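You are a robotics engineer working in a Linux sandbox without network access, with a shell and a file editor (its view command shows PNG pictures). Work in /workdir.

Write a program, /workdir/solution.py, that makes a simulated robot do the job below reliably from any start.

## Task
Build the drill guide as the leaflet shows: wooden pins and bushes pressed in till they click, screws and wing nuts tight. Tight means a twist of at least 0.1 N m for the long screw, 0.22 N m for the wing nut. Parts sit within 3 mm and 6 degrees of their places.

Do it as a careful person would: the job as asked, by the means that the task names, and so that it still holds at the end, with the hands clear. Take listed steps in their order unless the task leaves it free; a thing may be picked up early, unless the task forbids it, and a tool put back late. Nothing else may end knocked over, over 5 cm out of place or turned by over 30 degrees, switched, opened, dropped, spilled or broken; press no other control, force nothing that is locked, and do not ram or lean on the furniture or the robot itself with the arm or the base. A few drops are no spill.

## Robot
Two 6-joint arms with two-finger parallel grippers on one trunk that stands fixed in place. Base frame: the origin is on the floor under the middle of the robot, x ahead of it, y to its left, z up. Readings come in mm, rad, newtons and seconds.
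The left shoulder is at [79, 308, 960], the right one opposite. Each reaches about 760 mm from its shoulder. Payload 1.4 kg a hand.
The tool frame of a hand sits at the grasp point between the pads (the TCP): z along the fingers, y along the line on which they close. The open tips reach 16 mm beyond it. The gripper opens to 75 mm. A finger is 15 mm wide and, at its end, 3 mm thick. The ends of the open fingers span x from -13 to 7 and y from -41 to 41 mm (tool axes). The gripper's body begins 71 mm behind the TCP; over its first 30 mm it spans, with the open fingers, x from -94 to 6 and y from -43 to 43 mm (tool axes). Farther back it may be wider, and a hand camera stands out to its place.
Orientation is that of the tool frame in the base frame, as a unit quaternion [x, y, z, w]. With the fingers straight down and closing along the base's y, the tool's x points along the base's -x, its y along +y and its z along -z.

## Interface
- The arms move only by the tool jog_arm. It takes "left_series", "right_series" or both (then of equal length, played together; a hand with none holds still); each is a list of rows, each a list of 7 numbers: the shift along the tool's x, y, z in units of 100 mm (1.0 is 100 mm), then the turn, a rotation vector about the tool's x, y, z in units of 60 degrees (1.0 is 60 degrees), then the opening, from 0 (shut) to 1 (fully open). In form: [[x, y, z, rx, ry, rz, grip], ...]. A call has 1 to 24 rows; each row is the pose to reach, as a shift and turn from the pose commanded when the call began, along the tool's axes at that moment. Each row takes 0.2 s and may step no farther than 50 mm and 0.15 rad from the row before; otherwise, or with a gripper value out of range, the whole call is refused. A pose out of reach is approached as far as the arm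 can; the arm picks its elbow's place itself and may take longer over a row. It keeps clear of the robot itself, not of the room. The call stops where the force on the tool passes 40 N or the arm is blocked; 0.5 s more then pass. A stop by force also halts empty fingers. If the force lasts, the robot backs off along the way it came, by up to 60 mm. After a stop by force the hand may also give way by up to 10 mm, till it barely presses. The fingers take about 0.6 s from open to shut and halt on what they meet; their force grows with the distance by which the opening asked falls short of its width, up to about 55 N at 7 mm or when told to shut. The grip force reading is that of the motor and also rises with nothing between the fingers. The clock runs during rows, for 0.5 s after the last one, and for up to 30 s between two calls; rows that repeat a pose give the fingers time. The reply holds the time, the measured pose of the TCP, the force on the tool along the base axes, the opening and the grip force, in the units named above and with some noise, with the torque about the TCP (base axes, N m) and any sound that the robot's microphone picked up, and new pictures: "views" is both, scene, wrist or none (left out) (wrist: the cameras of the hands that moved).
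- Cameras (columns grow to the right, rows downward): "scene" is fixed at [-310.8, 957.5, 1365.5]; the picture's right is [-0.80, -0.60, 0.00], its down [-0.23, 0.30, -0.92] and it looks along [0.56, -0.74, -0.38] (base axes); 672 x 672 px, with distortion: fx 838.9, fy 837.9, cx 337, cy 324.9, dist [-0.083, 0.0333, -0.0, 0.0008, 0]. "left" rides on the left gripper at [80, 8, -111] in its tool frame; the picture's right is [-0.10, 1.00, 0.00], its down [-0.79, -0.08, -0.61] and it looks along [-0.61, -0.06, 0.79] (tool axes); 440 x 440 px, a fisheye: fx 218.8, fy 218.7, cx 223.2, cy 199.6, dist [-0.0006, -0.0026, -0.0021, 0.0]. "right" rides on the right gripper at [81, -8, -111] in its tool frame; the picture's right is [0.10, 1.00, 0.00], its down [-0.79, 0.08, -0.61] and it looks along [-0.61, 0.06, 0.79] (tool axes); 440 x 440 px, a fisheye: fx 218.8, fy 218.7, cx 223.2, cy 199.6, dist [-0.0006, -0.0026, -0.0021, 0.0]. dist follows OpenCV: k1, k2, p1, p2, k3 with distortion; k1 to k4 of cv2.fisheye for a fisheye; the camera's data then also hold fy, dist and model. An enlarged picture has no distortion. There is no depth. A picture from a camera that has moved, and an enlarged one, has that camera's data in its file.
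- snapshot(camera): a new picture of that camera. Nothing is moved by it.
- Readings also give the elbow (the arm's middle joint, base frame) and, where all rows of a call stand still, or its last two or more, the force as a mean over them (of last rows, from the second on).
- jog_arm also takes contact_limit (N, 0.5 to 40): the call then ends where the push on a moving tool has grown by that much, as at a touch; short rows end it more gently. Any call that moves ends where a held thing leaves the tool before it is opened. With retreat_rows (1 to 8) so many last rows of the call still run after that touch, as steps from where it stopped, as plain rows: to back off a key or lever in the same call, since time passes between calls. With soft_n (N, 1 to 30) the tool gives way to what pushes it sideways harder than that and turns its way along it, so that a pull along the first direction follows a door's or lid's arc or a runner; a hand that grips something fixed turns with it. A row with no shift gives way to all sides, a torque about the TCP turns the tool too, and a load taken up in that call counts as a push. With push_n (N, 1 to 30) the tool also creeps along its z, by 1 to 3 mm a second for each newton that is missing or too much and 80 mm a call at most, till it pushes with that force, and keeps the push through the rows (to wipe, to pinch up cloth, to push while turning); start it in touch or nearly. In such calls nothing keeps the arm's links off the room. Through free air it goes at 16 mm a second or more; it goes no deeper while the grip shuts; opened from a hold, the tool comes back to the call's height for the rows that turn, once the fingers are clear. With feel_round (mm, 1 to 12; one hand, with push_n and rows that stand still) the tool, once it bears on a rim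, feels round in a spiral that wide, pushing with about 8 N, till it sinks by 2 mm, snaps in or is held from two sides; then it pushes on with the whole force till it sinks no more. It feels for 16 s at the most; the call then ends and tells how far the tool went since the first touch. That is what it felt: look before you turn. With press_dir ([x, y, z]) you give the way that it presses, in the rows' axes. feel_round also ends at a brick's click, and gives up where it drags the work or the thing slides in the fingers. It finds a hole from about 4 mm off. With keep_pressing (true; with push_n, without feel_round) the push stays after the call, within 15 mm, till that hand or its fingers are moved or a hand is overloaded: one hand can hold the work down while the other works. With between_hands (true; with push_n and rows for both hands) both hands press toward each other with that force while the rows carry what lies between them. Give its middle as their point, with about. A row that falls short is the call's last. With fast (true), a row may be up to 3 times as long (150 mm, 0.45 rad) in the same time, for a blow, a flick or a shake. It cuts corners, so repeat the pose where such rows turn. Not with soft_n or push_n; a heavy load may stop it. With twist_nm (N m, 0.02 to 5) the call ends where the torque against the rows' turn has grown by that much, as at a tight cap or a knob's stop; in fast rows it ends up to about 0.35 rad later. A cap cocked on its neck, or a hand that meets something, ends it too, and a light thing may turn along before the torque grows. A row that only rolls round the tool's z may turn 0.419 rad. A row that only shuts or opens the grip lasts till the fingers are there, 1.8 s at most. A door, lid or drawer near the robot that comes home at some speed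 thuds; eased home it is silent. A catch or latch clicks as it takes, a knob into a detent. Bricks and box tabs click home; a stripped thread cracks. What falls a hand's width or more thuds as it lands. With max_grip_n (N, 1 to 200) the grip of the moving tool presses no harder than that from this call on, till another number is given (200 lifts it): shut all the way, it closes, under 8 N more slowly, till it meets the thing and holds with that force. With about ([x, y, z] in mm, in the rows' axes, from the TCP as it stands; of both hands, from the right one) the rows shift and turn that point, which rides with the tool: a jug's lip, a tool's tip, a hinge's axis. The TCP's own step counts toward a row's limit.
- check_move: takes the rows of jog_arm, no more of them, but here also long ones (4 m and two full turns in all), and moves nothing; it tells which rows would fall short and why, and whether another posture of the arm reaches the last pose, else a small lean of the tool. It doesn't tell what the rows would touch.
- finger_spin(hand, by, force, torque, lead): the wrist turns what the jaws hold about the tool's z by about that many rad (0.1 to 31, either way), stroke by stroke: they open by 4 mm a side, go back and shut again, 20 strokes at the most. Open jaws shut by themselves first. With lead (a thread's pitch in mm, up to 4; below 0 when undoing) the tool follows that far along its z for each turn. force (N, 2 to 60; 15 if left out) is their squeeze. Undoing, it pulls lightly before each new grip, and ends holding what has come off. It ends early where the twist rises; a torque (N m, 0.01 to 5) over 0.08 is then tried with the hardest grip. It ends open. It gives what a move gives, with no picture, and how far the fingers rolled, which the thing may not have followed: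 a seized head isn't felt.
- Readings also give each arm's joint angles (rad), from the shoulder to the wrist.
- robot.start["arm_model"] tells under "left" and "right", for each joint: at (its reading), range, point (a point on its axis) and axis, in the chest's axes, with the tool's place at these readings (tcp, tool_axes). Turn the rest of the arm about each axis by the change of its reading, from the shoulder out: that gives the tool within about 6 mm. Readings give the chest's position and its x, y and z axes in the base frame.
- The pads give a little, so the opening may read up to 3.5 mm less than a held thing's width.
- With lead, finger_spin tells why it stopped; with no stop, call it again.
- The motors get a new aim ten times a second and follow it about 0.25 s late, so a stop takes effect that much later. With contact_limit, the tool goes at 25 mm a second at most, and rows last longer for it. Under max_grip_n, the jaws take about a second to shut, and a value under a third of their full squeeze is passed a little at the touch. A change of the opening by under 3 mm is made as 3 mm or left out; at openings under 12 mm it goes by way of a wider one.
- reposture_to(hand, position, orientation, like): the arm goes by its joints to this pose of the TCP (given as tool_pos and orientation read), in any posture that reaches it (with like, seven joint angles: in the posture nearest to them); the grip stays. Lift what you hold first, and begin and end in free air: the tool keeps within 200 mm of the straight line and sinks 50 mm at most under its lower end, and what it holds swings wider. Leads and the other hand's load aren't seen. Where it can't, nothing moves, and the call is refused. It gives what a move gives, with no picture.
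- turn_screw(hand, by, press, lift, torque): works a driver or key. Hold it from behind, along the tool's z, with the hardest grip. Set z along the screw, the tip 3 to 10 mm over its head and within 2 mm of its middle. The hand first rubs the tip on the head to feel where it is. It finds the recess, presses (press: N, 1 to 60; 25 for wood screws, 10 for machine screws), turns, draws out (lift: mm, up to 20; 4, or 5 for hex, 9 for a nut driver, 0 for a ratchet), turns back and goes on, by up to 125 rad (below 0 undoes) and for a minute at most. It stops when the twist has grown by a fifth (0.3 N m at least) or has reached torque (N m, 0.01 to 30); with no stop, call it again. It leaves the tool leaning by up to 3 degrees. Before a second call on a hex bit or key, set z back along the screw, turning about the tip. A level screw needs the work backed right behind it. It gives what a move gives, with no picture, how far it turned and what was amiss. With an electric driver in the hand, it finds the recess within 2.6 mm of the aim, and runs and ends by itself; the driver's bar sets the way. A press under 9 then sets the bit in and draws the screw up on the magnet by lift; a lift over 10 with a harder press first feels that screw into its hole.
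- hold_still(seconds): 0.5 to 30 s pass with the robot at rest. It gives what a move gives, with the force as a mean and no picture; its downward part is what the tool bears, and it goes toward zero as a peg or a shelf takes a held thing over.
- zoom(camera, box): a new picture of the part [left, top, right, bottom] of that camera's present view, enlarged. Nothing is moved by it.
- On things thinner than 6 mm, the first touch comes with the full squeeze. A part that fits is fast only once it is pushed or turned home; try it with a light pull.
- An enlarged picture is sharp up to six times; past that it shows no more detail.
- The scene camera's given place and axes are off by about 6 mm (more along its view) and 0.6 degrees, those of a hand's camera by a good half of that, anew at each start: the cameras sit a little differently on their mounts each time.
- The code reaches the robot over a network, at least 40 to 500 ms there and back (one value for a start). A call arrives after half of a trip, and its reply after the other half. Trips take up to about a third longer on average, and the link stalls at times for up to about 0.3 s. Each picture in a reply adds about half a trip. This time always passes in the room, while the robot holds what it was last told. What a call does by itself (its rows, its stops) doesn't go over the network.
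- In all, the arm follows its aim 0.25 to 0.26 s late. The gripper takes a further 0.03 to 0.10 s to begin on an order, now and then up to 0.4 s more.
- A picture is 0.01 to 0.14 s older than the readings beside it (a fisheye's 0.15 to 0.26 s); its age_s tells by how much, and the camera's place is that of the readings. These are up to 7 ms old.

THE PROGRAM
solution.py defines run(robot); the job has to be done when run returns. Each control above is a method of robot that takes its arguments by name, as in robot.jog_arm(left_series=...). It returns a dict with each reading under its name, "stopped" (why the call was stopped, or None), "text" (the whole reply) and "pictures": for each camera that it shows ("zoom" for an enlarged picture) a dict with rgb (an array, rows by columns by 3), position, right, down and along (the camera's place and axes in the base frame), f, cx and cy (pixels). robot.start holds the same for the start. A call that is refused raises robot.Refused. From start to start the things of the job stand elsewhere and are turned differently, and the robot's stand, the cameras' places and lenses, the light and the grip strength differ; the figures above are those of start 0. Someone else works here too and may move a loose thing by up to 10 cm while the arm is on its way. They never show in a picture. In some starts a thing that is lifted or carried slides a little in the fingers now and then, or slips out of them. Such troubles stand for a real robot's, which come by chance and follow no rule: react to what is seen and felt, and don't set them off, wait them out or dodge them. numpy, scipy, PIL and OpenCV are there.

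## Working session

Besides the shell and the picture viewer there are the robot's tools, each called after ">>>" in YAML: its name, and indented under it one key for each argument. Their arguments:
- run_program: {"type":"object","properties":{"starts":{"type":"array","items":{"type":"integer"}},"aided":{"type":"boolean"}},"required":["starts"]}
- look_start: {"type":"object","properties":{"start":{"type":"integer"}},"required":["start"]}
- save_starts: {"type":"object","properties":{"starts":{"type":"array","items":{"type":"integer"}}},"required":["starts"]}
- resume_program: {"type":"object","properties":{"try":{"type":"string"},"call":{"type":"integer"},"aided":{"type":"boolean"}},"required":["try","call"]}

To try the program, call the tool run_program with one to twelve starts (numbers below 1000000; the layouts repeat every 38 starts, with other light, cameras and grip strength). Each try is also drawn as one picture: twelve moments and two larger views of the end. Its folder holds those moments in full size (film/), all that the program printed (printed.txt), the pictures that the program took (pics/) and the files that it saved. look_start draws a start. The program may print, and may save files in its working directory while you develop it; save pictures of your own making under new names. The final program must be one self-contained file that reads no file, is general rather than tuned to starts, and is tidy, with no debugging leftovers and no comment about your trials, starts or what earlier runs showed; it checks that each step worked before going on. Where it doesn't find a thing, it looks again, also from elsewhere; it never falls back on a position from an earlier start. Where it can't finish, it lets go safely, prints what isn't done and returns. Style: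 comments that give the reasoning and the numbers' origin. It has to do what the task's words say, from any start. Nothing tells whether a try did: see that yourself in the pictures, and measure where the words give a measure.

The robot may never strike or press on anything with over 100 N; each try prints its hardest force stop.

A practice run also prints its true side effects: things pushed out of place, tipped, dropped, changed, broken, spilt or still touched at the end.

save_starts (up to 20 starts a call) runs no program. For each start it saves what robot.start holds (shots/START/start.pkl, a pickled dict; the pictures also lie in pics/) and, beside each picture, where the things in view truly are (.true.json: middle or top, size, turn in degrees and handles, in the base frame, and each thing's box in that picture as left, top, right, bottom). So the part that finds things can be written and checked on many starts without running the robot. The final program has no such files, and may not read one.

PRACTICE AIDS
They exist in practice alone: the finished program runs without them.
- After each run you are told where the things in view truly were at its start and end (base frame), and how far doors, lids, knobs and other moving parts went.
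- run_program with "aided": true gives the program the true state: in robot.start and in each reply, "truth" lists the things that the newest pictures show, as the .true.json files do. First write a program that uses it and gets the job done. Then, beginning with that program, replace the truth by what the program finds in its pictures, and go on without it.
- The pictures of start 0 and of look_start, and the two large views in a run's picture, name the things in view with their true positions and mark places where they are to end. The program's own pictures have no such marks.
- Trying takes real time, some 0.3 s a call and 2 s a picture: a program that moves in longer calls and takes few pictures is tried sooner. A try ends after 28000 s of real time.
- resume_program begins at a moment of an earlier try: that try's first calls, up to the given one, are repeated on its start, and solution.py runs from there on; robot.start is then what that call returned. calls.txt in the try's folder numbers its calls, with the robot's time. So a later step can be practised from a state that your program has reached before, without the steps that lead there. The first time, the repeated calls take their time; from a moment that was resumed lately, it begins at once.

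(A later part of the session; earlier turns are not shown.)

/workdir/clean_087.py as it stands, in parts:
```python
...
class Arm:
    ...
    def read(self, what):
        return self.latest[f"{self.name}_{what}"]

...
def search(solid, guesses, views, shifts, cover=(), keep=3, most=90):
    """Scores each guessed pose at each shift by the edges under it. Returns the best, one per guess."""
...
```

>>> run_program:
  starts: [145,150,147,130,127,183]

```text
start 145: the program ran to its end; ended at 976 s after 548 calls; force stops 0; side effects: jig dowel1 is still touched; picture: runs/087_start145/film.png
truly, at the start (base frame, mm): guide fence middle [505.0, -62.0, 752.0], turned -90.0 degrees; bush plate middle [438.0, -130.0, 748.0], turned 86.0 degrees; stop block middle [511.0, -444.0, 752.0], turned 166.0 degrees; wide washer middle [525.0, -312.0, 753.0], turned -90.0 degrees; stop block middle [438.0, -433.0, 752.0], turned 179.0 degrees; wide washer middle [525.0, -372.0, 753.0], turned -90.0 degrees; index pin middle [385.0, 81.0, 762.0], turned 167.0 degrees; blue drill bush middle [539.0, 369.0, 752.0], turned 80.0 degrees; red drill bush middle [442.0, 31.0, 752.0], turned -53.0 degrees; blue drill bush middle [641.0, 363.0, 752.0], turned -58.0 degrees; red drill bush middle [407.0, 169.0, 752.0], turned 151.0 degrees; blue drill bush middle [429.0, 363.0, 752.0], turned 138.0 degrees; red drill bush middle [382.0, 305.0, 752.0], turned 17.0 degrees; blue drill bush middle [540.0, 180.0, 752.0], turned 104.0 degrees; locating pin middle [575.0, 338.0, 764.0], turned -90.0 degrees; long screw middle [422.0, 133.0, 746.0], turned -17.0 degrees
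truly, at the end (base frame, mm): guide fence middle [381.0, -45.0, 752.0], turned -90.0 degrees; bush plate middle [447.0, -56.0, 769.0], turned -90.0 degrees; stop block middle [511.0, -444.0, 752.0], turned 166.0 degrees; wide washer middle [525.0, -312.0, 753.0], turned -90.0 degrees; stop block middle [438.0, -433.0, 752.0], turned 179.0 degrees; wide washer middle [525.0, -372.0, 753.0], turned -90.0 degrees; index pin middle [591.0, -352.0, 762.0], turned 62.0 degrees; blue drill bush middle [539.0, 369.0, 752.0], turned 80.0 degrees; red drill bush middle [466.0, -351.0, 752.0], turned -54.0 degrees; blue drill bush middle [641.0, 363.0, 752.0], turned -58.0 degrees; red drill bush middle [407.0, 169.0, 752.0], turned 151.0 degrees; blue drill bush middle [429.0, 363.0, 752.0], turned 138.0 degrees; red drill bush middle [382.0, 305.0, 752.0], turned 17.0 degrees; blue drill bush middle [540.0, 180.0, 752.0], turned 104.0 degrees; locating pin middle [529.0, -99.0, 777.0], turned 149.0 degrees; long screw middle [644.0, -301.0, 746.0], turned -107.0 degrees
[282] TROUBLE the fence has slipped out of the fingers
[548] END t=976 cpu=112
CAP

start 150: the program ran to its end; ended at 871 s after 543 calls; force stops 0; side effects: none; picture: runs/087_start150/film.png
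truly, at the start (base frame, mm): guide fence middle [505.0, -62.0, 752.0], turned -90.0 degrees; bush plate middle [435.0, -62.0, 748.0], turned -90.0 degrees; stop block middle [426.0, -226.0, 752.0], turned 149.0 degrees; wide washer middle [525.0, -312.0, 753.0], turned -90.0 degrees; stop block middle [459.0, -479.0, 752.0], turned 109.0 degrees; wide washer middle [525.0, -372.0, 753.0], turned -90.0 degrees; index pin middle [428.0, 401.0, 750.0], turned 53.0 degrees; blue drill bush middle [447.0, 143.0, 752.0], turned 145.0 degrees; red drill bush middle [620.0, 197.0, 752.0], turned -155.0 degrees; blue drill bush middle [639.0, 303.0, 752.0], turned -12.0 degrees; red drill bush middle [581.0, 386.0, 752.0], turned 144.0 degrees; blue drill bush middle [420.0, 287.0, 752.0], turned 169.0 degrees; red drill bush middle [515.0, 401.0, 738.0], turned -168.0 degrees; blue drill bush middle [514.0, 160.0, 752.0], turned -105.0 degrees; locating pin middle [575.0, 338.0, 764.0], turned -90.0 degrees; long screw middle [451.0, 177.0, 746.0], turned 163.0 degrees
truly, at the end (base frame, mm): guide fence middle [533.0, -48.0, 773.0], turned -91.0 degrees; bush plate middle [523.0, -47.0, 789.0], turned -92.0 degrees; stop block middle [442.0, -301.0, 752.0], turned -180.0 degrees; wide washer middle [525.0, -312.0, 753.0], turned -90.0 degrees; stop block middle [459.0, -479.0, 752.0], turned 109.0 degrees; wide washer middle [525.0, -372.0, 753.0], turned -90.0 degrees; index pin middle [428.0, 401.0, 750.0], turned 53.0 degrees; blue drill bush middle [469.0, -401.0, 752.0], turned 100.0 degrees; red drill bush middle [620.0, 197.0, 752.0], turned -155.0 degrees; blue drill bush middle [639.0, 303.0, 752.0], turned -12.0 degrees; red drill bush middle [581.0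, 386.0, 752.0], turned 144.0 degrees; blue drill bush middle [420.0, 287.0, 752.0], turned 168.0 degrees; red drill bush middle [515.0, 401.0, 738.0], turned -168.0 degrees; blue drill bush middle [491.0, 172.0, 752.0], turned -115.0 degrees; locating pin middle [532.0, -96.0, 773.0], turned 151.0 degrees; long screw middle [618.0, -325.0, 746.0], turned 103.0 degrees
[543] END t=870 cpu=114
CAP

start 147: the program ran to its end; ended at 1158 s after 515 calls; force stops 0; side effects: none; picture: runs/087_start147/film.png
truly, at the start (base frame, mm): guide fence middle [505.0, -62.0, 752.0], turned -90.0 degrees; bush plate middle [435.0, -62.0, 748.0], turned -90.0 degrees; stop block middle [425.0, -306.0, 752.0], turned 120.0 degrees; wide washer middle [525.0, -312.0, 753.0], turned -90.0 degrees; stop block middle [473.0, -464.0, 752.0], turned -83.0 degrees; wide washer middle [525.0, -372.0, 753.0], turned -90.0 degrees; index pin middle [621.0, 209.0, 762.0], turned -29.0 degrees; blue drill bush middle [612.0, 299.0, 752.0], turned -34.0 degrees; red drill bush middle [517.0, 206.0, 752.0], turned 153.0 degrees; blue drill bush middle [397.0, 230.0, 752.0], turned -110.0 degrees; red drill bush middle [551.0, 217.0, 752.0], turned -171.0 degrees; blue drill bush middle [410.0, 292.0, 752.0], turned -64.0 degrees; red drill bush middle [408.0, 80.0, 752.0], turned 152.0 degrees; blue drill bush middle [525.0, 148.0, 752.0], turned -36.0 degrees; locating pin middle [575.0, 338.0, 764.0], turned -90.0 degrees; long screw middle [630.0, 254.0, 746.0], turned 80.0 degrees
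truly, at the end (base frame, mm): guide fence middle [423.0, -99.0, 785.0], turned -90.0 degrees; bush plate middle [442.0, -81.0, 769.0], turned -89.0 degrees; stop block middle [565.0, -450.0, 752.0], turned 91.0 degrees; wide washer middle [525.0, -312.0, 753.0], turned -90.0 degrees; stop block middle [473.0, -464.0, 752.0], turned -83.0 degrees; wide washer middle [525.0, -372.0, 753.0], turned -90.0 degrees; index pin middle [621.0, 209.0, 762.0], turned -29.0 degrees; blue drill bush middle [612.0, 299.0, 752.0], turned -34.0 degrees; red drill bush middle [517.0, 206.0, 752.0], turned 153.0 degrees; blue drill bush middle [397.0, 230.0, 752.0], turned -110.0 degrees; red drill bush middle [551.0, 217.0, 752.0], turned -171.0 degrees; blue drill bush middle [410.0, 292.0, 752.0], turned -63.0 degrees; red drill bush middle [468.0, -351.0, 752.0], turned 120.0 degrees; blue drill bush middle [525.0, 148.0, 752.0], turned -35.0 degrees; locating pin middle [525.0, -130.0, 773.0], turned -118.0 degrees; long screw middle [631.0, 254.0, 746.0], turned 80.0 degrees
[515] TROUBLE the fence has slipped out of the fingers
[515] END t=1158 cpu=100
CAP

start 130: the program ran to its end; ended at 974 s after 548 calls; force stops 0; side effects: none; picture: runs/087_start130/film.png
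truly, at the start (base frame, mm): guide fence middle [505.0, -112.0, 752.0], turned -90.0 degrees; bush plate middle [435.0, -112.0, 748.0], turned -90.0 degrees; stop block middle [551.0, -507.0, 752.0], turned -161.0 degrees; wide washer middle [525.0, -362.0, 753.0], turned -90.0 degrees; stop block middle [441.0, -277.0, 752.0], turned -149.0 degrees; wide washer middle [525.0, -422.0, 753.0], turned -90.0 degrees; index pin middle [395.0, 126.0, 762.0], turned 76.0 degrees; blue drill bush middle [413.0, 272.0, 752.0], turned 85.0 degrees; red drill bush middle [540.0, 105.0, 752.0], turned 122.0 degrees; blue drill bush middle [493.0, 158.0, 752.0], turned -38.0 degrees; red drill bush middle [519.0, 313.0, 752.0], turned 138.0 degrees; blue drill bush middle [471.0, 352.0, 740.0], turned 63.0 degrees; red drill bush middle [445.0, 50.0, 752.0], turned -112.0 degrees; blue drill bush middle [630.0, 194.0, 752.0], turned 105.0 degrees; locating pin middle [575.0, 288.0, 764.0], turned -90.0 degrees; long screw middle [404.0, 188.0, 746.0], turned 29.0 degrees
truly, at the end (base frame, mm): guide fence middle [541.0, -106.0, 773.0], turned -90.0 degrees; bush plate middle [531.0, -106.0, 789.0], turned -91.0 degrees; stop block middle [551.0, -507.0, 752.0], turned -161.0 degrees; wide washer middle [525.0, -362.0, 753.0], turned -90.0 degrees; stop block middle [466.0, -475.0, 752.0], turned -180.0 degrees; wide washer middle [525.0, -422.0, 753.0], turned -90.0 degrees; index pin middle [395.0, 126.0, 762.0], turned 76.0 degrees; blue drill bush middle [413.0, 272.0, 752.0], turned 85.0 degrees; red drill bush middle [540.0, 105.0, 752.0], turned 122.0 degrees; blue drill bush middle [493.0, 158.0, 752.0], turned -38.0 degrees; red drill bush middle [467.0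, -401.0, 752.0], turned -127.0 degrees; blue drill bush middle [630.0, 194.0, 752.0], turned 105.0 degrees; locating pin middle [541.0, -154.0, 773.0], turned -135.0 degrees; long screw middle [404.0, 188.0, 746.0], turned 29.0 degrees; wing nut middle [420.0, -355.0, 750.0], turned 59.0 degrees; locating pin middle [541.0, -58.0, 773.0], turned -64.0 degrees
[548] END t=973 cpu=104
CAP

start 127: the program ran to its end; ended at 1070 s after 546 calls; force stops 0; side effects: jig fence is still touched; picture: runs/087_start127/film.png
truly, at the start (base frame, mm): guide fence middle [555.0, -12.0, 752.0], turned -90.0 degrees; bush plate middle [485.0, -12.0, 748.0], turned -90.0 degrees; stop block middle [637.0, -374.0, 752.0], turned 11.0 degrees; wide washer middle [575.0, -262.0, 753.0], turned -90.0 degrees; stop block middle [506.0, -260.0, 752.0], turned -23.0 degrees; wide washer middle [575.0, -322.0, 753.0], turned -90.0 degrees; index pin middle [451.0, 301.0, 762.0], turned -125.0 degrees; blue drill bush middle [502.0, 430.0, 752.0], turned -27.0 degrees; red drill bush middle [484.0, 220.0, 752.0], turned 158.0 degrees; blue drill bush middle [432.0, 343.0, 752.0], turned 126.0 degrees; red drill bush middle [654.0, 382.0, 752.0], turned 76.0 degrees; blue drill bush middle [441.0, 154.0, 752.0], turned 117.0 degrees; red drill bush middle [550.0, 251.0, 752.0], turned 155.0 degrees; blue drill bush middle [533.0, 341.0, 753.0], turned -111.0 degrees; locating pin middle [625.0, 388.0, 764.0], turned -90.0 degrees; long screw middle [689.0, 347.0, 746.0], turned -20.0 degrees
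truly, at the end (base frame, mm): guide fence middle [572.0, -5.0, 813.0], turned -90.0 degrees; bush plate middle [486.0, -7.0, 769.0], turned -89.0 degrees; stop block middle [637.0, -374.0, 752.0], turned 11.0 degrees; wide washer middle [575.0, -262.0, 753.0], turned -90.0 degrees; stop block middle [506.0, -260.0, 752.0], turned -23.0 degrees; wide washer middle [575.0, -322.0, 753.0], turned -90.0 degrees; index pin middle [451.0, 301.0, 762.0], turned -125.0 degrees; blue drill bush middle [502.0, 430.0, 752.0], turned -27.0 degrees; red drill bush middle [466.0, 222.0, 752.0], turned -176.0 degrees; blue drill bush middle [432.0, 343.0, 752.0], turned 126.0 degrees; red drill bush middle [654.0, 382.0, 752.0], turned 76.0 degrees; blue drill bush middle [514.0, 222.0, 752.0], turned -108.0 degrees; red drill bush middle [550.0, 251.0, 752.0], turned 155.0 degrees; blue drill bush middle [530.0, 337.0, 751.0], turned -86.0 degrees; locating pin middle [570.0, -48.0, 773.0], turned -106.0 degrees; long screw middle [689.0, 347.0, 746.0], turned -20.0 degrees
[546] END t=1070 cpu=101
CAP

start 183: the program ran to its end; ended at 892 s after 525 calls; force stops 0; side effects: jig fence is still touched; picture: runs/087_start183/film.png
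truly, at the start (base frame, mm): guide fence middle [505.0, -62.0, 752.0], turned -90.0 degrees; bush plate middle [438.0, -130.0, 748.0], turned 86.0 degrees; stop block middle [511.0, -444.0, 752.0], turned 166.0 degrees; wide washer middle [525.0, -312.0, 753.0], turned -90.0 degrees; stop block middle [438.0, -433.0, 752.0], turned 179.0 degrees; wide washer middle [525.0, -372.0, 753.0], turned -90.0 degrees; index pin middle [385.0, 81.0, 762.0], turned 167.0 degrees; blue drill bush middle [539.0, 369.0, 752.0], turned 80.0 degrees; red drill bush middle [442.0, 31.0, 752.0], turned -53.0 degrees; blue drill bush middle [641.0, 363.0, 752.0], turned -58.0 degrees; red drill bush middle [407.0, 169.0, 752.0], turned 151.0 degrees; blue drill bush middle [429.0, 363.0, 752.0], turned 138.0 degrees; red drill bush middle [382.0, 305.0, 752.0], turned 17.0 degrees; blue drill bush middle [540.0, 180.0, 752.0], turned 104.0 degrees; locating pin middle [575.0, 338.0, 764.0], turned -90.0 degrees; long screw middle [422.0, 133.0, 746.0], turned -17.0 degrees
truly, at the end (base frame, mm): guide fence middle [529.0, -60.0, 805.0], turned -89.0 degrees; bush plate middle [443.0, -49.0, 769.0], turned -90.0 degrees; stop block middle [511.0, -444.0, 752.0], turned 166.0 degrees; wide washer middle [525.0, -312.0, 753.0], turned -90.0 degrees; stop block middle [438.0, -433.0, 752.0], turned 179.0 degrees; wide washer middle [525.0, -372.0, 753.0], turned -90.0 degrees; index pin middle [590.0, -352.0, 762.0], turned 62.0 degrees; blue drill bush middle [539.0, 369.0, 752.0], turned 80.0 degrees; red drill bush middle [466.0, -350.0, 752.0], turned -112.0 degrees; blue drill bush middle [641.0, 363.0, 752.0], turned -58.0 degrees; red drill bush middle [407.0, 169.0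, 752.0], turned 151.0 degrees; blue drill bush middle [429.0, 363.0, 752.0], turned 138.0 degrees; red drill bush middle [382.0, 305.0, 752.0], turned 17.0 degrees; blue drill bush middle [540.0, 180.0, 752.0], turned 104.0 degrees; locating pin middle [525.0, -103.0, 772.0], turned -138.0 degrees; wing nut middle [564.0, -464.0, 750.0], turned 98.0 degrees
[525] END t=892 cpu=104
CAP
```

```bash
cd /workdir && cp clean_087.py solution.py && python -c "import solution; print('import ok')"; ps -eo pid,ppid,pgid,lstart,args | grep "sleep 2400" | grep -v grep | cut -c1-160; diff clean_086.py clean_087.py; for s in 145 150 147 130 127 183; do echo == $s; grep "plan fence\|plan plate\|DONE\|HEARD thud\|TROUBLE" runs/087_start$s/log.txt | cut -c1-130; done; echo; tail -22 runs/087_start147/log.txt | sed 's/{"[a-z]* joints allow[^]]*\]//' | cut -c1-230
```

```text
import ok
2697c2697
<     berth: what is kept from small parts that could not be cleared away.
---
>     berth: what is kept from small parts that could not be cleared away; below 0 for a pull that has to be made.
2703c2703,2710
<     least = min(read_plan(room, place(board.pose, board.solid.skin)).min() - 1, 0)
---
>     # A riding plate needs 10 mm more: it creeps by some 4 mm a pull, and at its height a finger is thicker.
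>     outlines = [board.solid.skin] + [place(inverse(board.pose) @ plate.pose, plate.solid.skin) - 10 * X
>                                      for plate in cell.all("plate") if berth > 0 and plate not in others]
> 
>     def spare(T):
>         return np.array([read_plan(room, place(T, outline)).min() for outline in outlines])
> 
>     least = np.minimum(spare(board.pose) - 1, 0)
2708c2715
<         if abs(heading(T[:3, 0])) > most + 0.001 or read_plan(room, place(T, board.solid.skin)).min() < least:
---
>         if abs(heading(T[:3, 0])) > most + 0.001 or (spare(T) < least).any():
== 145
  NOTE [282] TROUBLE the fence has slipped out of the fingers
  NOTE [492] DONE 0 pin t=882 cpu=109
== 150
  NOTE [408] DONE 0 pin t=692 cpu=108
  NOTE [484] DONE 1 pin t=794 cpu=112
  NOTE [484] plan fence [330.9 -86.  752.2] 0 [(0.6, 'r', 27, True)]
  NOTE [513] DONE 2 fence t=833 cpu=113
  NOTE [513] plan plate [393.6 -96.8 768.8] 0 [(0.7, 'r', 27, True)]
  NOTE [543] DONE 3 plate t=870 cpu=114
== 147
  NOTE [431] DONE 0 pin t=970 cpu=94
  NOTE [504] DONE 1 pin t=1132 cpu=100
  NOTE [504] plan fence [ 329.3 -154.5  751.8] 0 [(0.1, 'r', 21, True)]
  NOTE [515] TROUBLE the fence has slipped out of the fingers
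== 130
  NOTE [396] DONE 0 pin t=731 cpu=93
  NOTE [484] DONE 1 pin t=880 cpu=102
  NOTE [484] plan fence [ 331.3 -110.   752.6] 0 [(0.1, 'r', 21, True)]
  NOTE [515] DONE 2 fence t=927 cpu=103
  NOTE [515] plan plate [ 400.2 -104.6  769.2] 0 [(0.3, 'r', 15, True)]
  NOTE [548] DONE 3 plate t=973 cpu=104
== 127
  NOTE [476] DONE 0 pin t=941 cpu=94
  NOTE [524] DONE 1 pin t=1028 cpu=99
  NOTE [524] plan fence [331.3 -90.5 752.6] 1 [(13.1, 'l', 45, True)]
== 183
  NOTE [411] DONE 0 pin t=711 cpu=97
  NOTE [456] DONE 1 pin t=772 cpu=100
  NOTE [456] plan fence [330.6 -95.8 752.8] 0 [(0.8, 'r', 27, True)]

  NOTE [504] high pin 0.91 [-0.1  0.2 -0.6] #69
  NOTE [504] DONE 1 pin t=1132 cpu=100
  NOTE [504] plan fence [ 329.3 -154.5  751.8] 0 [(0.1, 'r', 21, True)]
505 jog_arm r n=21 [133.0, 25.2, -47.4, -42.4, 10.6, -79.1, 40.0] {} -> t=1138.5 p=[379.9, -110.4, 788.2] F=[-0.7, -0.4, 1.4] T=[-0.03, 0.02, -0.04] w=39.8/0.0 }
506 snapshot r
  NOTE [506] look fence 0.75 [-0.6  0.7  0. ] -0.01 #70
  NOTE [506] look plate 0.76 [-0.9  2.  -0.3] 0.87 #71
507 jog_arm r n=6 [5.9, -0.2, 17.0, -0.0, -0.0, -0.1, 40.0] {} -> t=1141.5 p=[378.6, -110.1, 767.5] F=[0.2, -0.7, 0.3] T=[-0.04, 0.05, 0.01] w=39.8/0.0 }
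508 jog_arm r n=3 [-1.0, -0.6, 0.4, 0.1, -0.2, -0.1, 40.0] {} -> t=1143.2 p=[379.2, -109.3, 767.2] F=[-2.7, -1.5, 0.3] T=[0.0, 0.0, 0.01] w=39.8/0.0 }
  NOTE [508] lower [ 0.1  0.5 -4.7] 0.00
509 jog_arm r n=2 [0.8, -0.2, 2.9, 0.0, -0.1, -0.0, 40.0] {} -> t=1144.6 p=[379.7, -108.9, 764.4] F=[-1.2, -1.9, 0.7] T=[-0.03, 0.02, -0.01] w=39.8/0.1 }
  NOTE [509] lower [-0.4  0.1 -1.9] 0.20
510 jog_arm r n=2 [0.9, 0.2, 2.3, -0.1, -0.0, 0.0, 40.0] {} -> t=1146.0 p=[379.5, -108.8, 761.9] F=[-1.0, -0.8, 0.7] T=[-0.03, -0.02, -0.01] w=39.8/0.1 }
  NOTE [510] lower [-0.3 -0.   0.7] 0.00
511 jog_arm r n=3 [0.0, 0.0, 0.0, 0.0, 0.0, 0.0, 24.0] {} -> t=1147.9 p=[379.7, -108.4, 761.4] F=[1.0, -0.8, 0.8] T=[0.12, 0.02, 0.01] w=29.4/49.8 }
512 jog_arm r n=3 [0.0, 0.0, 0.0, 0.0, 0.0, 0.0, 0.0] {} -> t=1149.5 p=[379.7, -108.4, 761.4] F=[0.6, -1.7, 1.2] T=[-0.02, -0.02, 0.05] w=29.4/50.4 }
  NOTE [512] grip 29.40 30 [ 0.2 -0.3  0.6] [-0.2 -0.2  0.6]
513 jog_arm r n=10 [-14.2, -1.4, -32.1, 0.8, -0.3, -0.2, 0.0] {} -> t=1152.5 p=[377.7, -108.3, 789.8] F=[0.0, 0.4, -2.0] T=[0.02, 0.0, -0.01] w=29.4/51.0 }
514 jog_arm r n=18 [-33.4, -104.0, -30.7, 0.2, -0.3, -0.1, 0.0] {} -> t=1156.6 p=[449.6, -96.8, 827.7] F=[0.1, 0.1, 0.6] T=[-0.01, 0.0, -0.06] w=0.0/39.4 {'stopped': 'stopped in row 13 (right hand): the held thing left the tool; t
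515 reposture_to r n=0  {'hand': 'right', 'position': [449.6, -96.8, 827.7], 'orientation': [-0.693, 0.695, 0.147, 0.125], 'like': [0.429, 0.695, 0.0, 1.487, 0.82, 1.206, -1.114]} -> t=1157.8 p=[449.3, -96.7, 827.7] F=[-1.1, 0.3, 
  NOTE [515] TROUBLE the fence has slipped out of the fingers
  NOTE [515] END t=1158 cpu=100
```

```bash
cd /workdir && python - <<'E'
import ast,re
src=open('clean_087.py').read(); tree=ast.parse(src)
used={n.id for n in ast.walk(tree) if isinstance(n,ast.Name) and isinstance(n.ctx,ast.Load)}|{n.attr for n in ast.walk(tree) if isinstance(n,ast.Attribute)}
for f in ast.walk(tree):
    if isinstance(f,(ast.FunctionDef,ast.ClassDef)) and f.name not in used and not f.name.startswith('__') and f.name!='run': print('unused def',f.name,f.lineno)
    if isinstance(f,ast.FunctionDef):
        loads={n.id for n in ast.walk(f) if isinstance(n,ast.Name) and isinstance(n.ctx,ast.Load)}
        for n in ast.walk(f):
            if isinstance(n,ast.Name) and isinstance(n.ctx,ast.Store) and n.id not in loads and n.id!='_': print('unused local',f.name,n.id,n.lineno,'|',src.split('\n')[n.lineno-1].strip()[:120])
for n in tree.body:
    if isinstance(n,ast.Assign):
        for t in ast.walk(n):
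            if isinstance(t,ast.Name) and isinstance(t.ctx,ast.Store) and t.id not in used and t.id!='_': print('unused global',t.id,t.lineno)
    if isinstance(n,(ast.Import,ast.ImportFrom)):
        for a in n.names:
            if (a.asname or a.name).split('.')[0] not in used: print('unused import',a.name)
for i,l in enumerate(src.split('\n'),1):
    if re.search(r'\bopen\(|pickle|imread|imwrite|truth|DEV|TODO|\btrial|start \d|earlier run|print\(',l): print(i,l.strip()[:140])
E
head -32 clean_087.py
```

```text
unused local search score 896 | for T, score in zip(guesses, scores):
unused local search score 905 | score += maps[bins, pixels[..., 1], pixels[..., 0]].sum(1) / max(len(points), 30)
unused local tighten_nut width 2459 | width = arm.grip(0)
unused import least_squares
373 # ---- between readings and truth
664 Pairs of spots are tried as pairs of holes; the best trials are then fitted with a
672 trials = []
677 trials += list(found[a, None] + ratio[a, b, None] * (model - model[i]))
678 if not trials:
680 trials = np.array(trials)
681 misses = np.array([abs(column[:, None] - found).min(1) for column in trials.T])
684 for guess in trials[np.argsort(-np.exp(-(misses / 4) ** 2).sum(0))[:12]]:
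3075 print(f"Trouble: {trouble}")
3101 print(f"Not done: {', '.join(seat.kind for seat in undone)}." if undone else "The drill guide is built.")
"""Builds the drill guide of the leaflet with two soft arms and their hand cameras."""
import copy
import functools
import itertools

import cv2
import numpy as np
from scipy.ndimage import binary_fill_holes, map_coordinates, median_filter
from scipy.optimize import least_squares
from scipy.spatial import ConvexHull
from scipy.spatial.transform import Rotation

# ======================================================================================
# Poses: 4 x 4 matrices in mm
# ======================================================================================

X, Y, Z = np.eye(3)


class Trouble(Exception):
    """A step did not work out; the text says what was seen or felt."""


class NoWay(Trouble):
    """A hand cannot get to a pose without meeting something."""


class Lost(Trouble):
    """A part is not where it is thought to be."""

    def __init__(self, thing, how):
        super().__init__(f"the {thing.kind} {how}")
```

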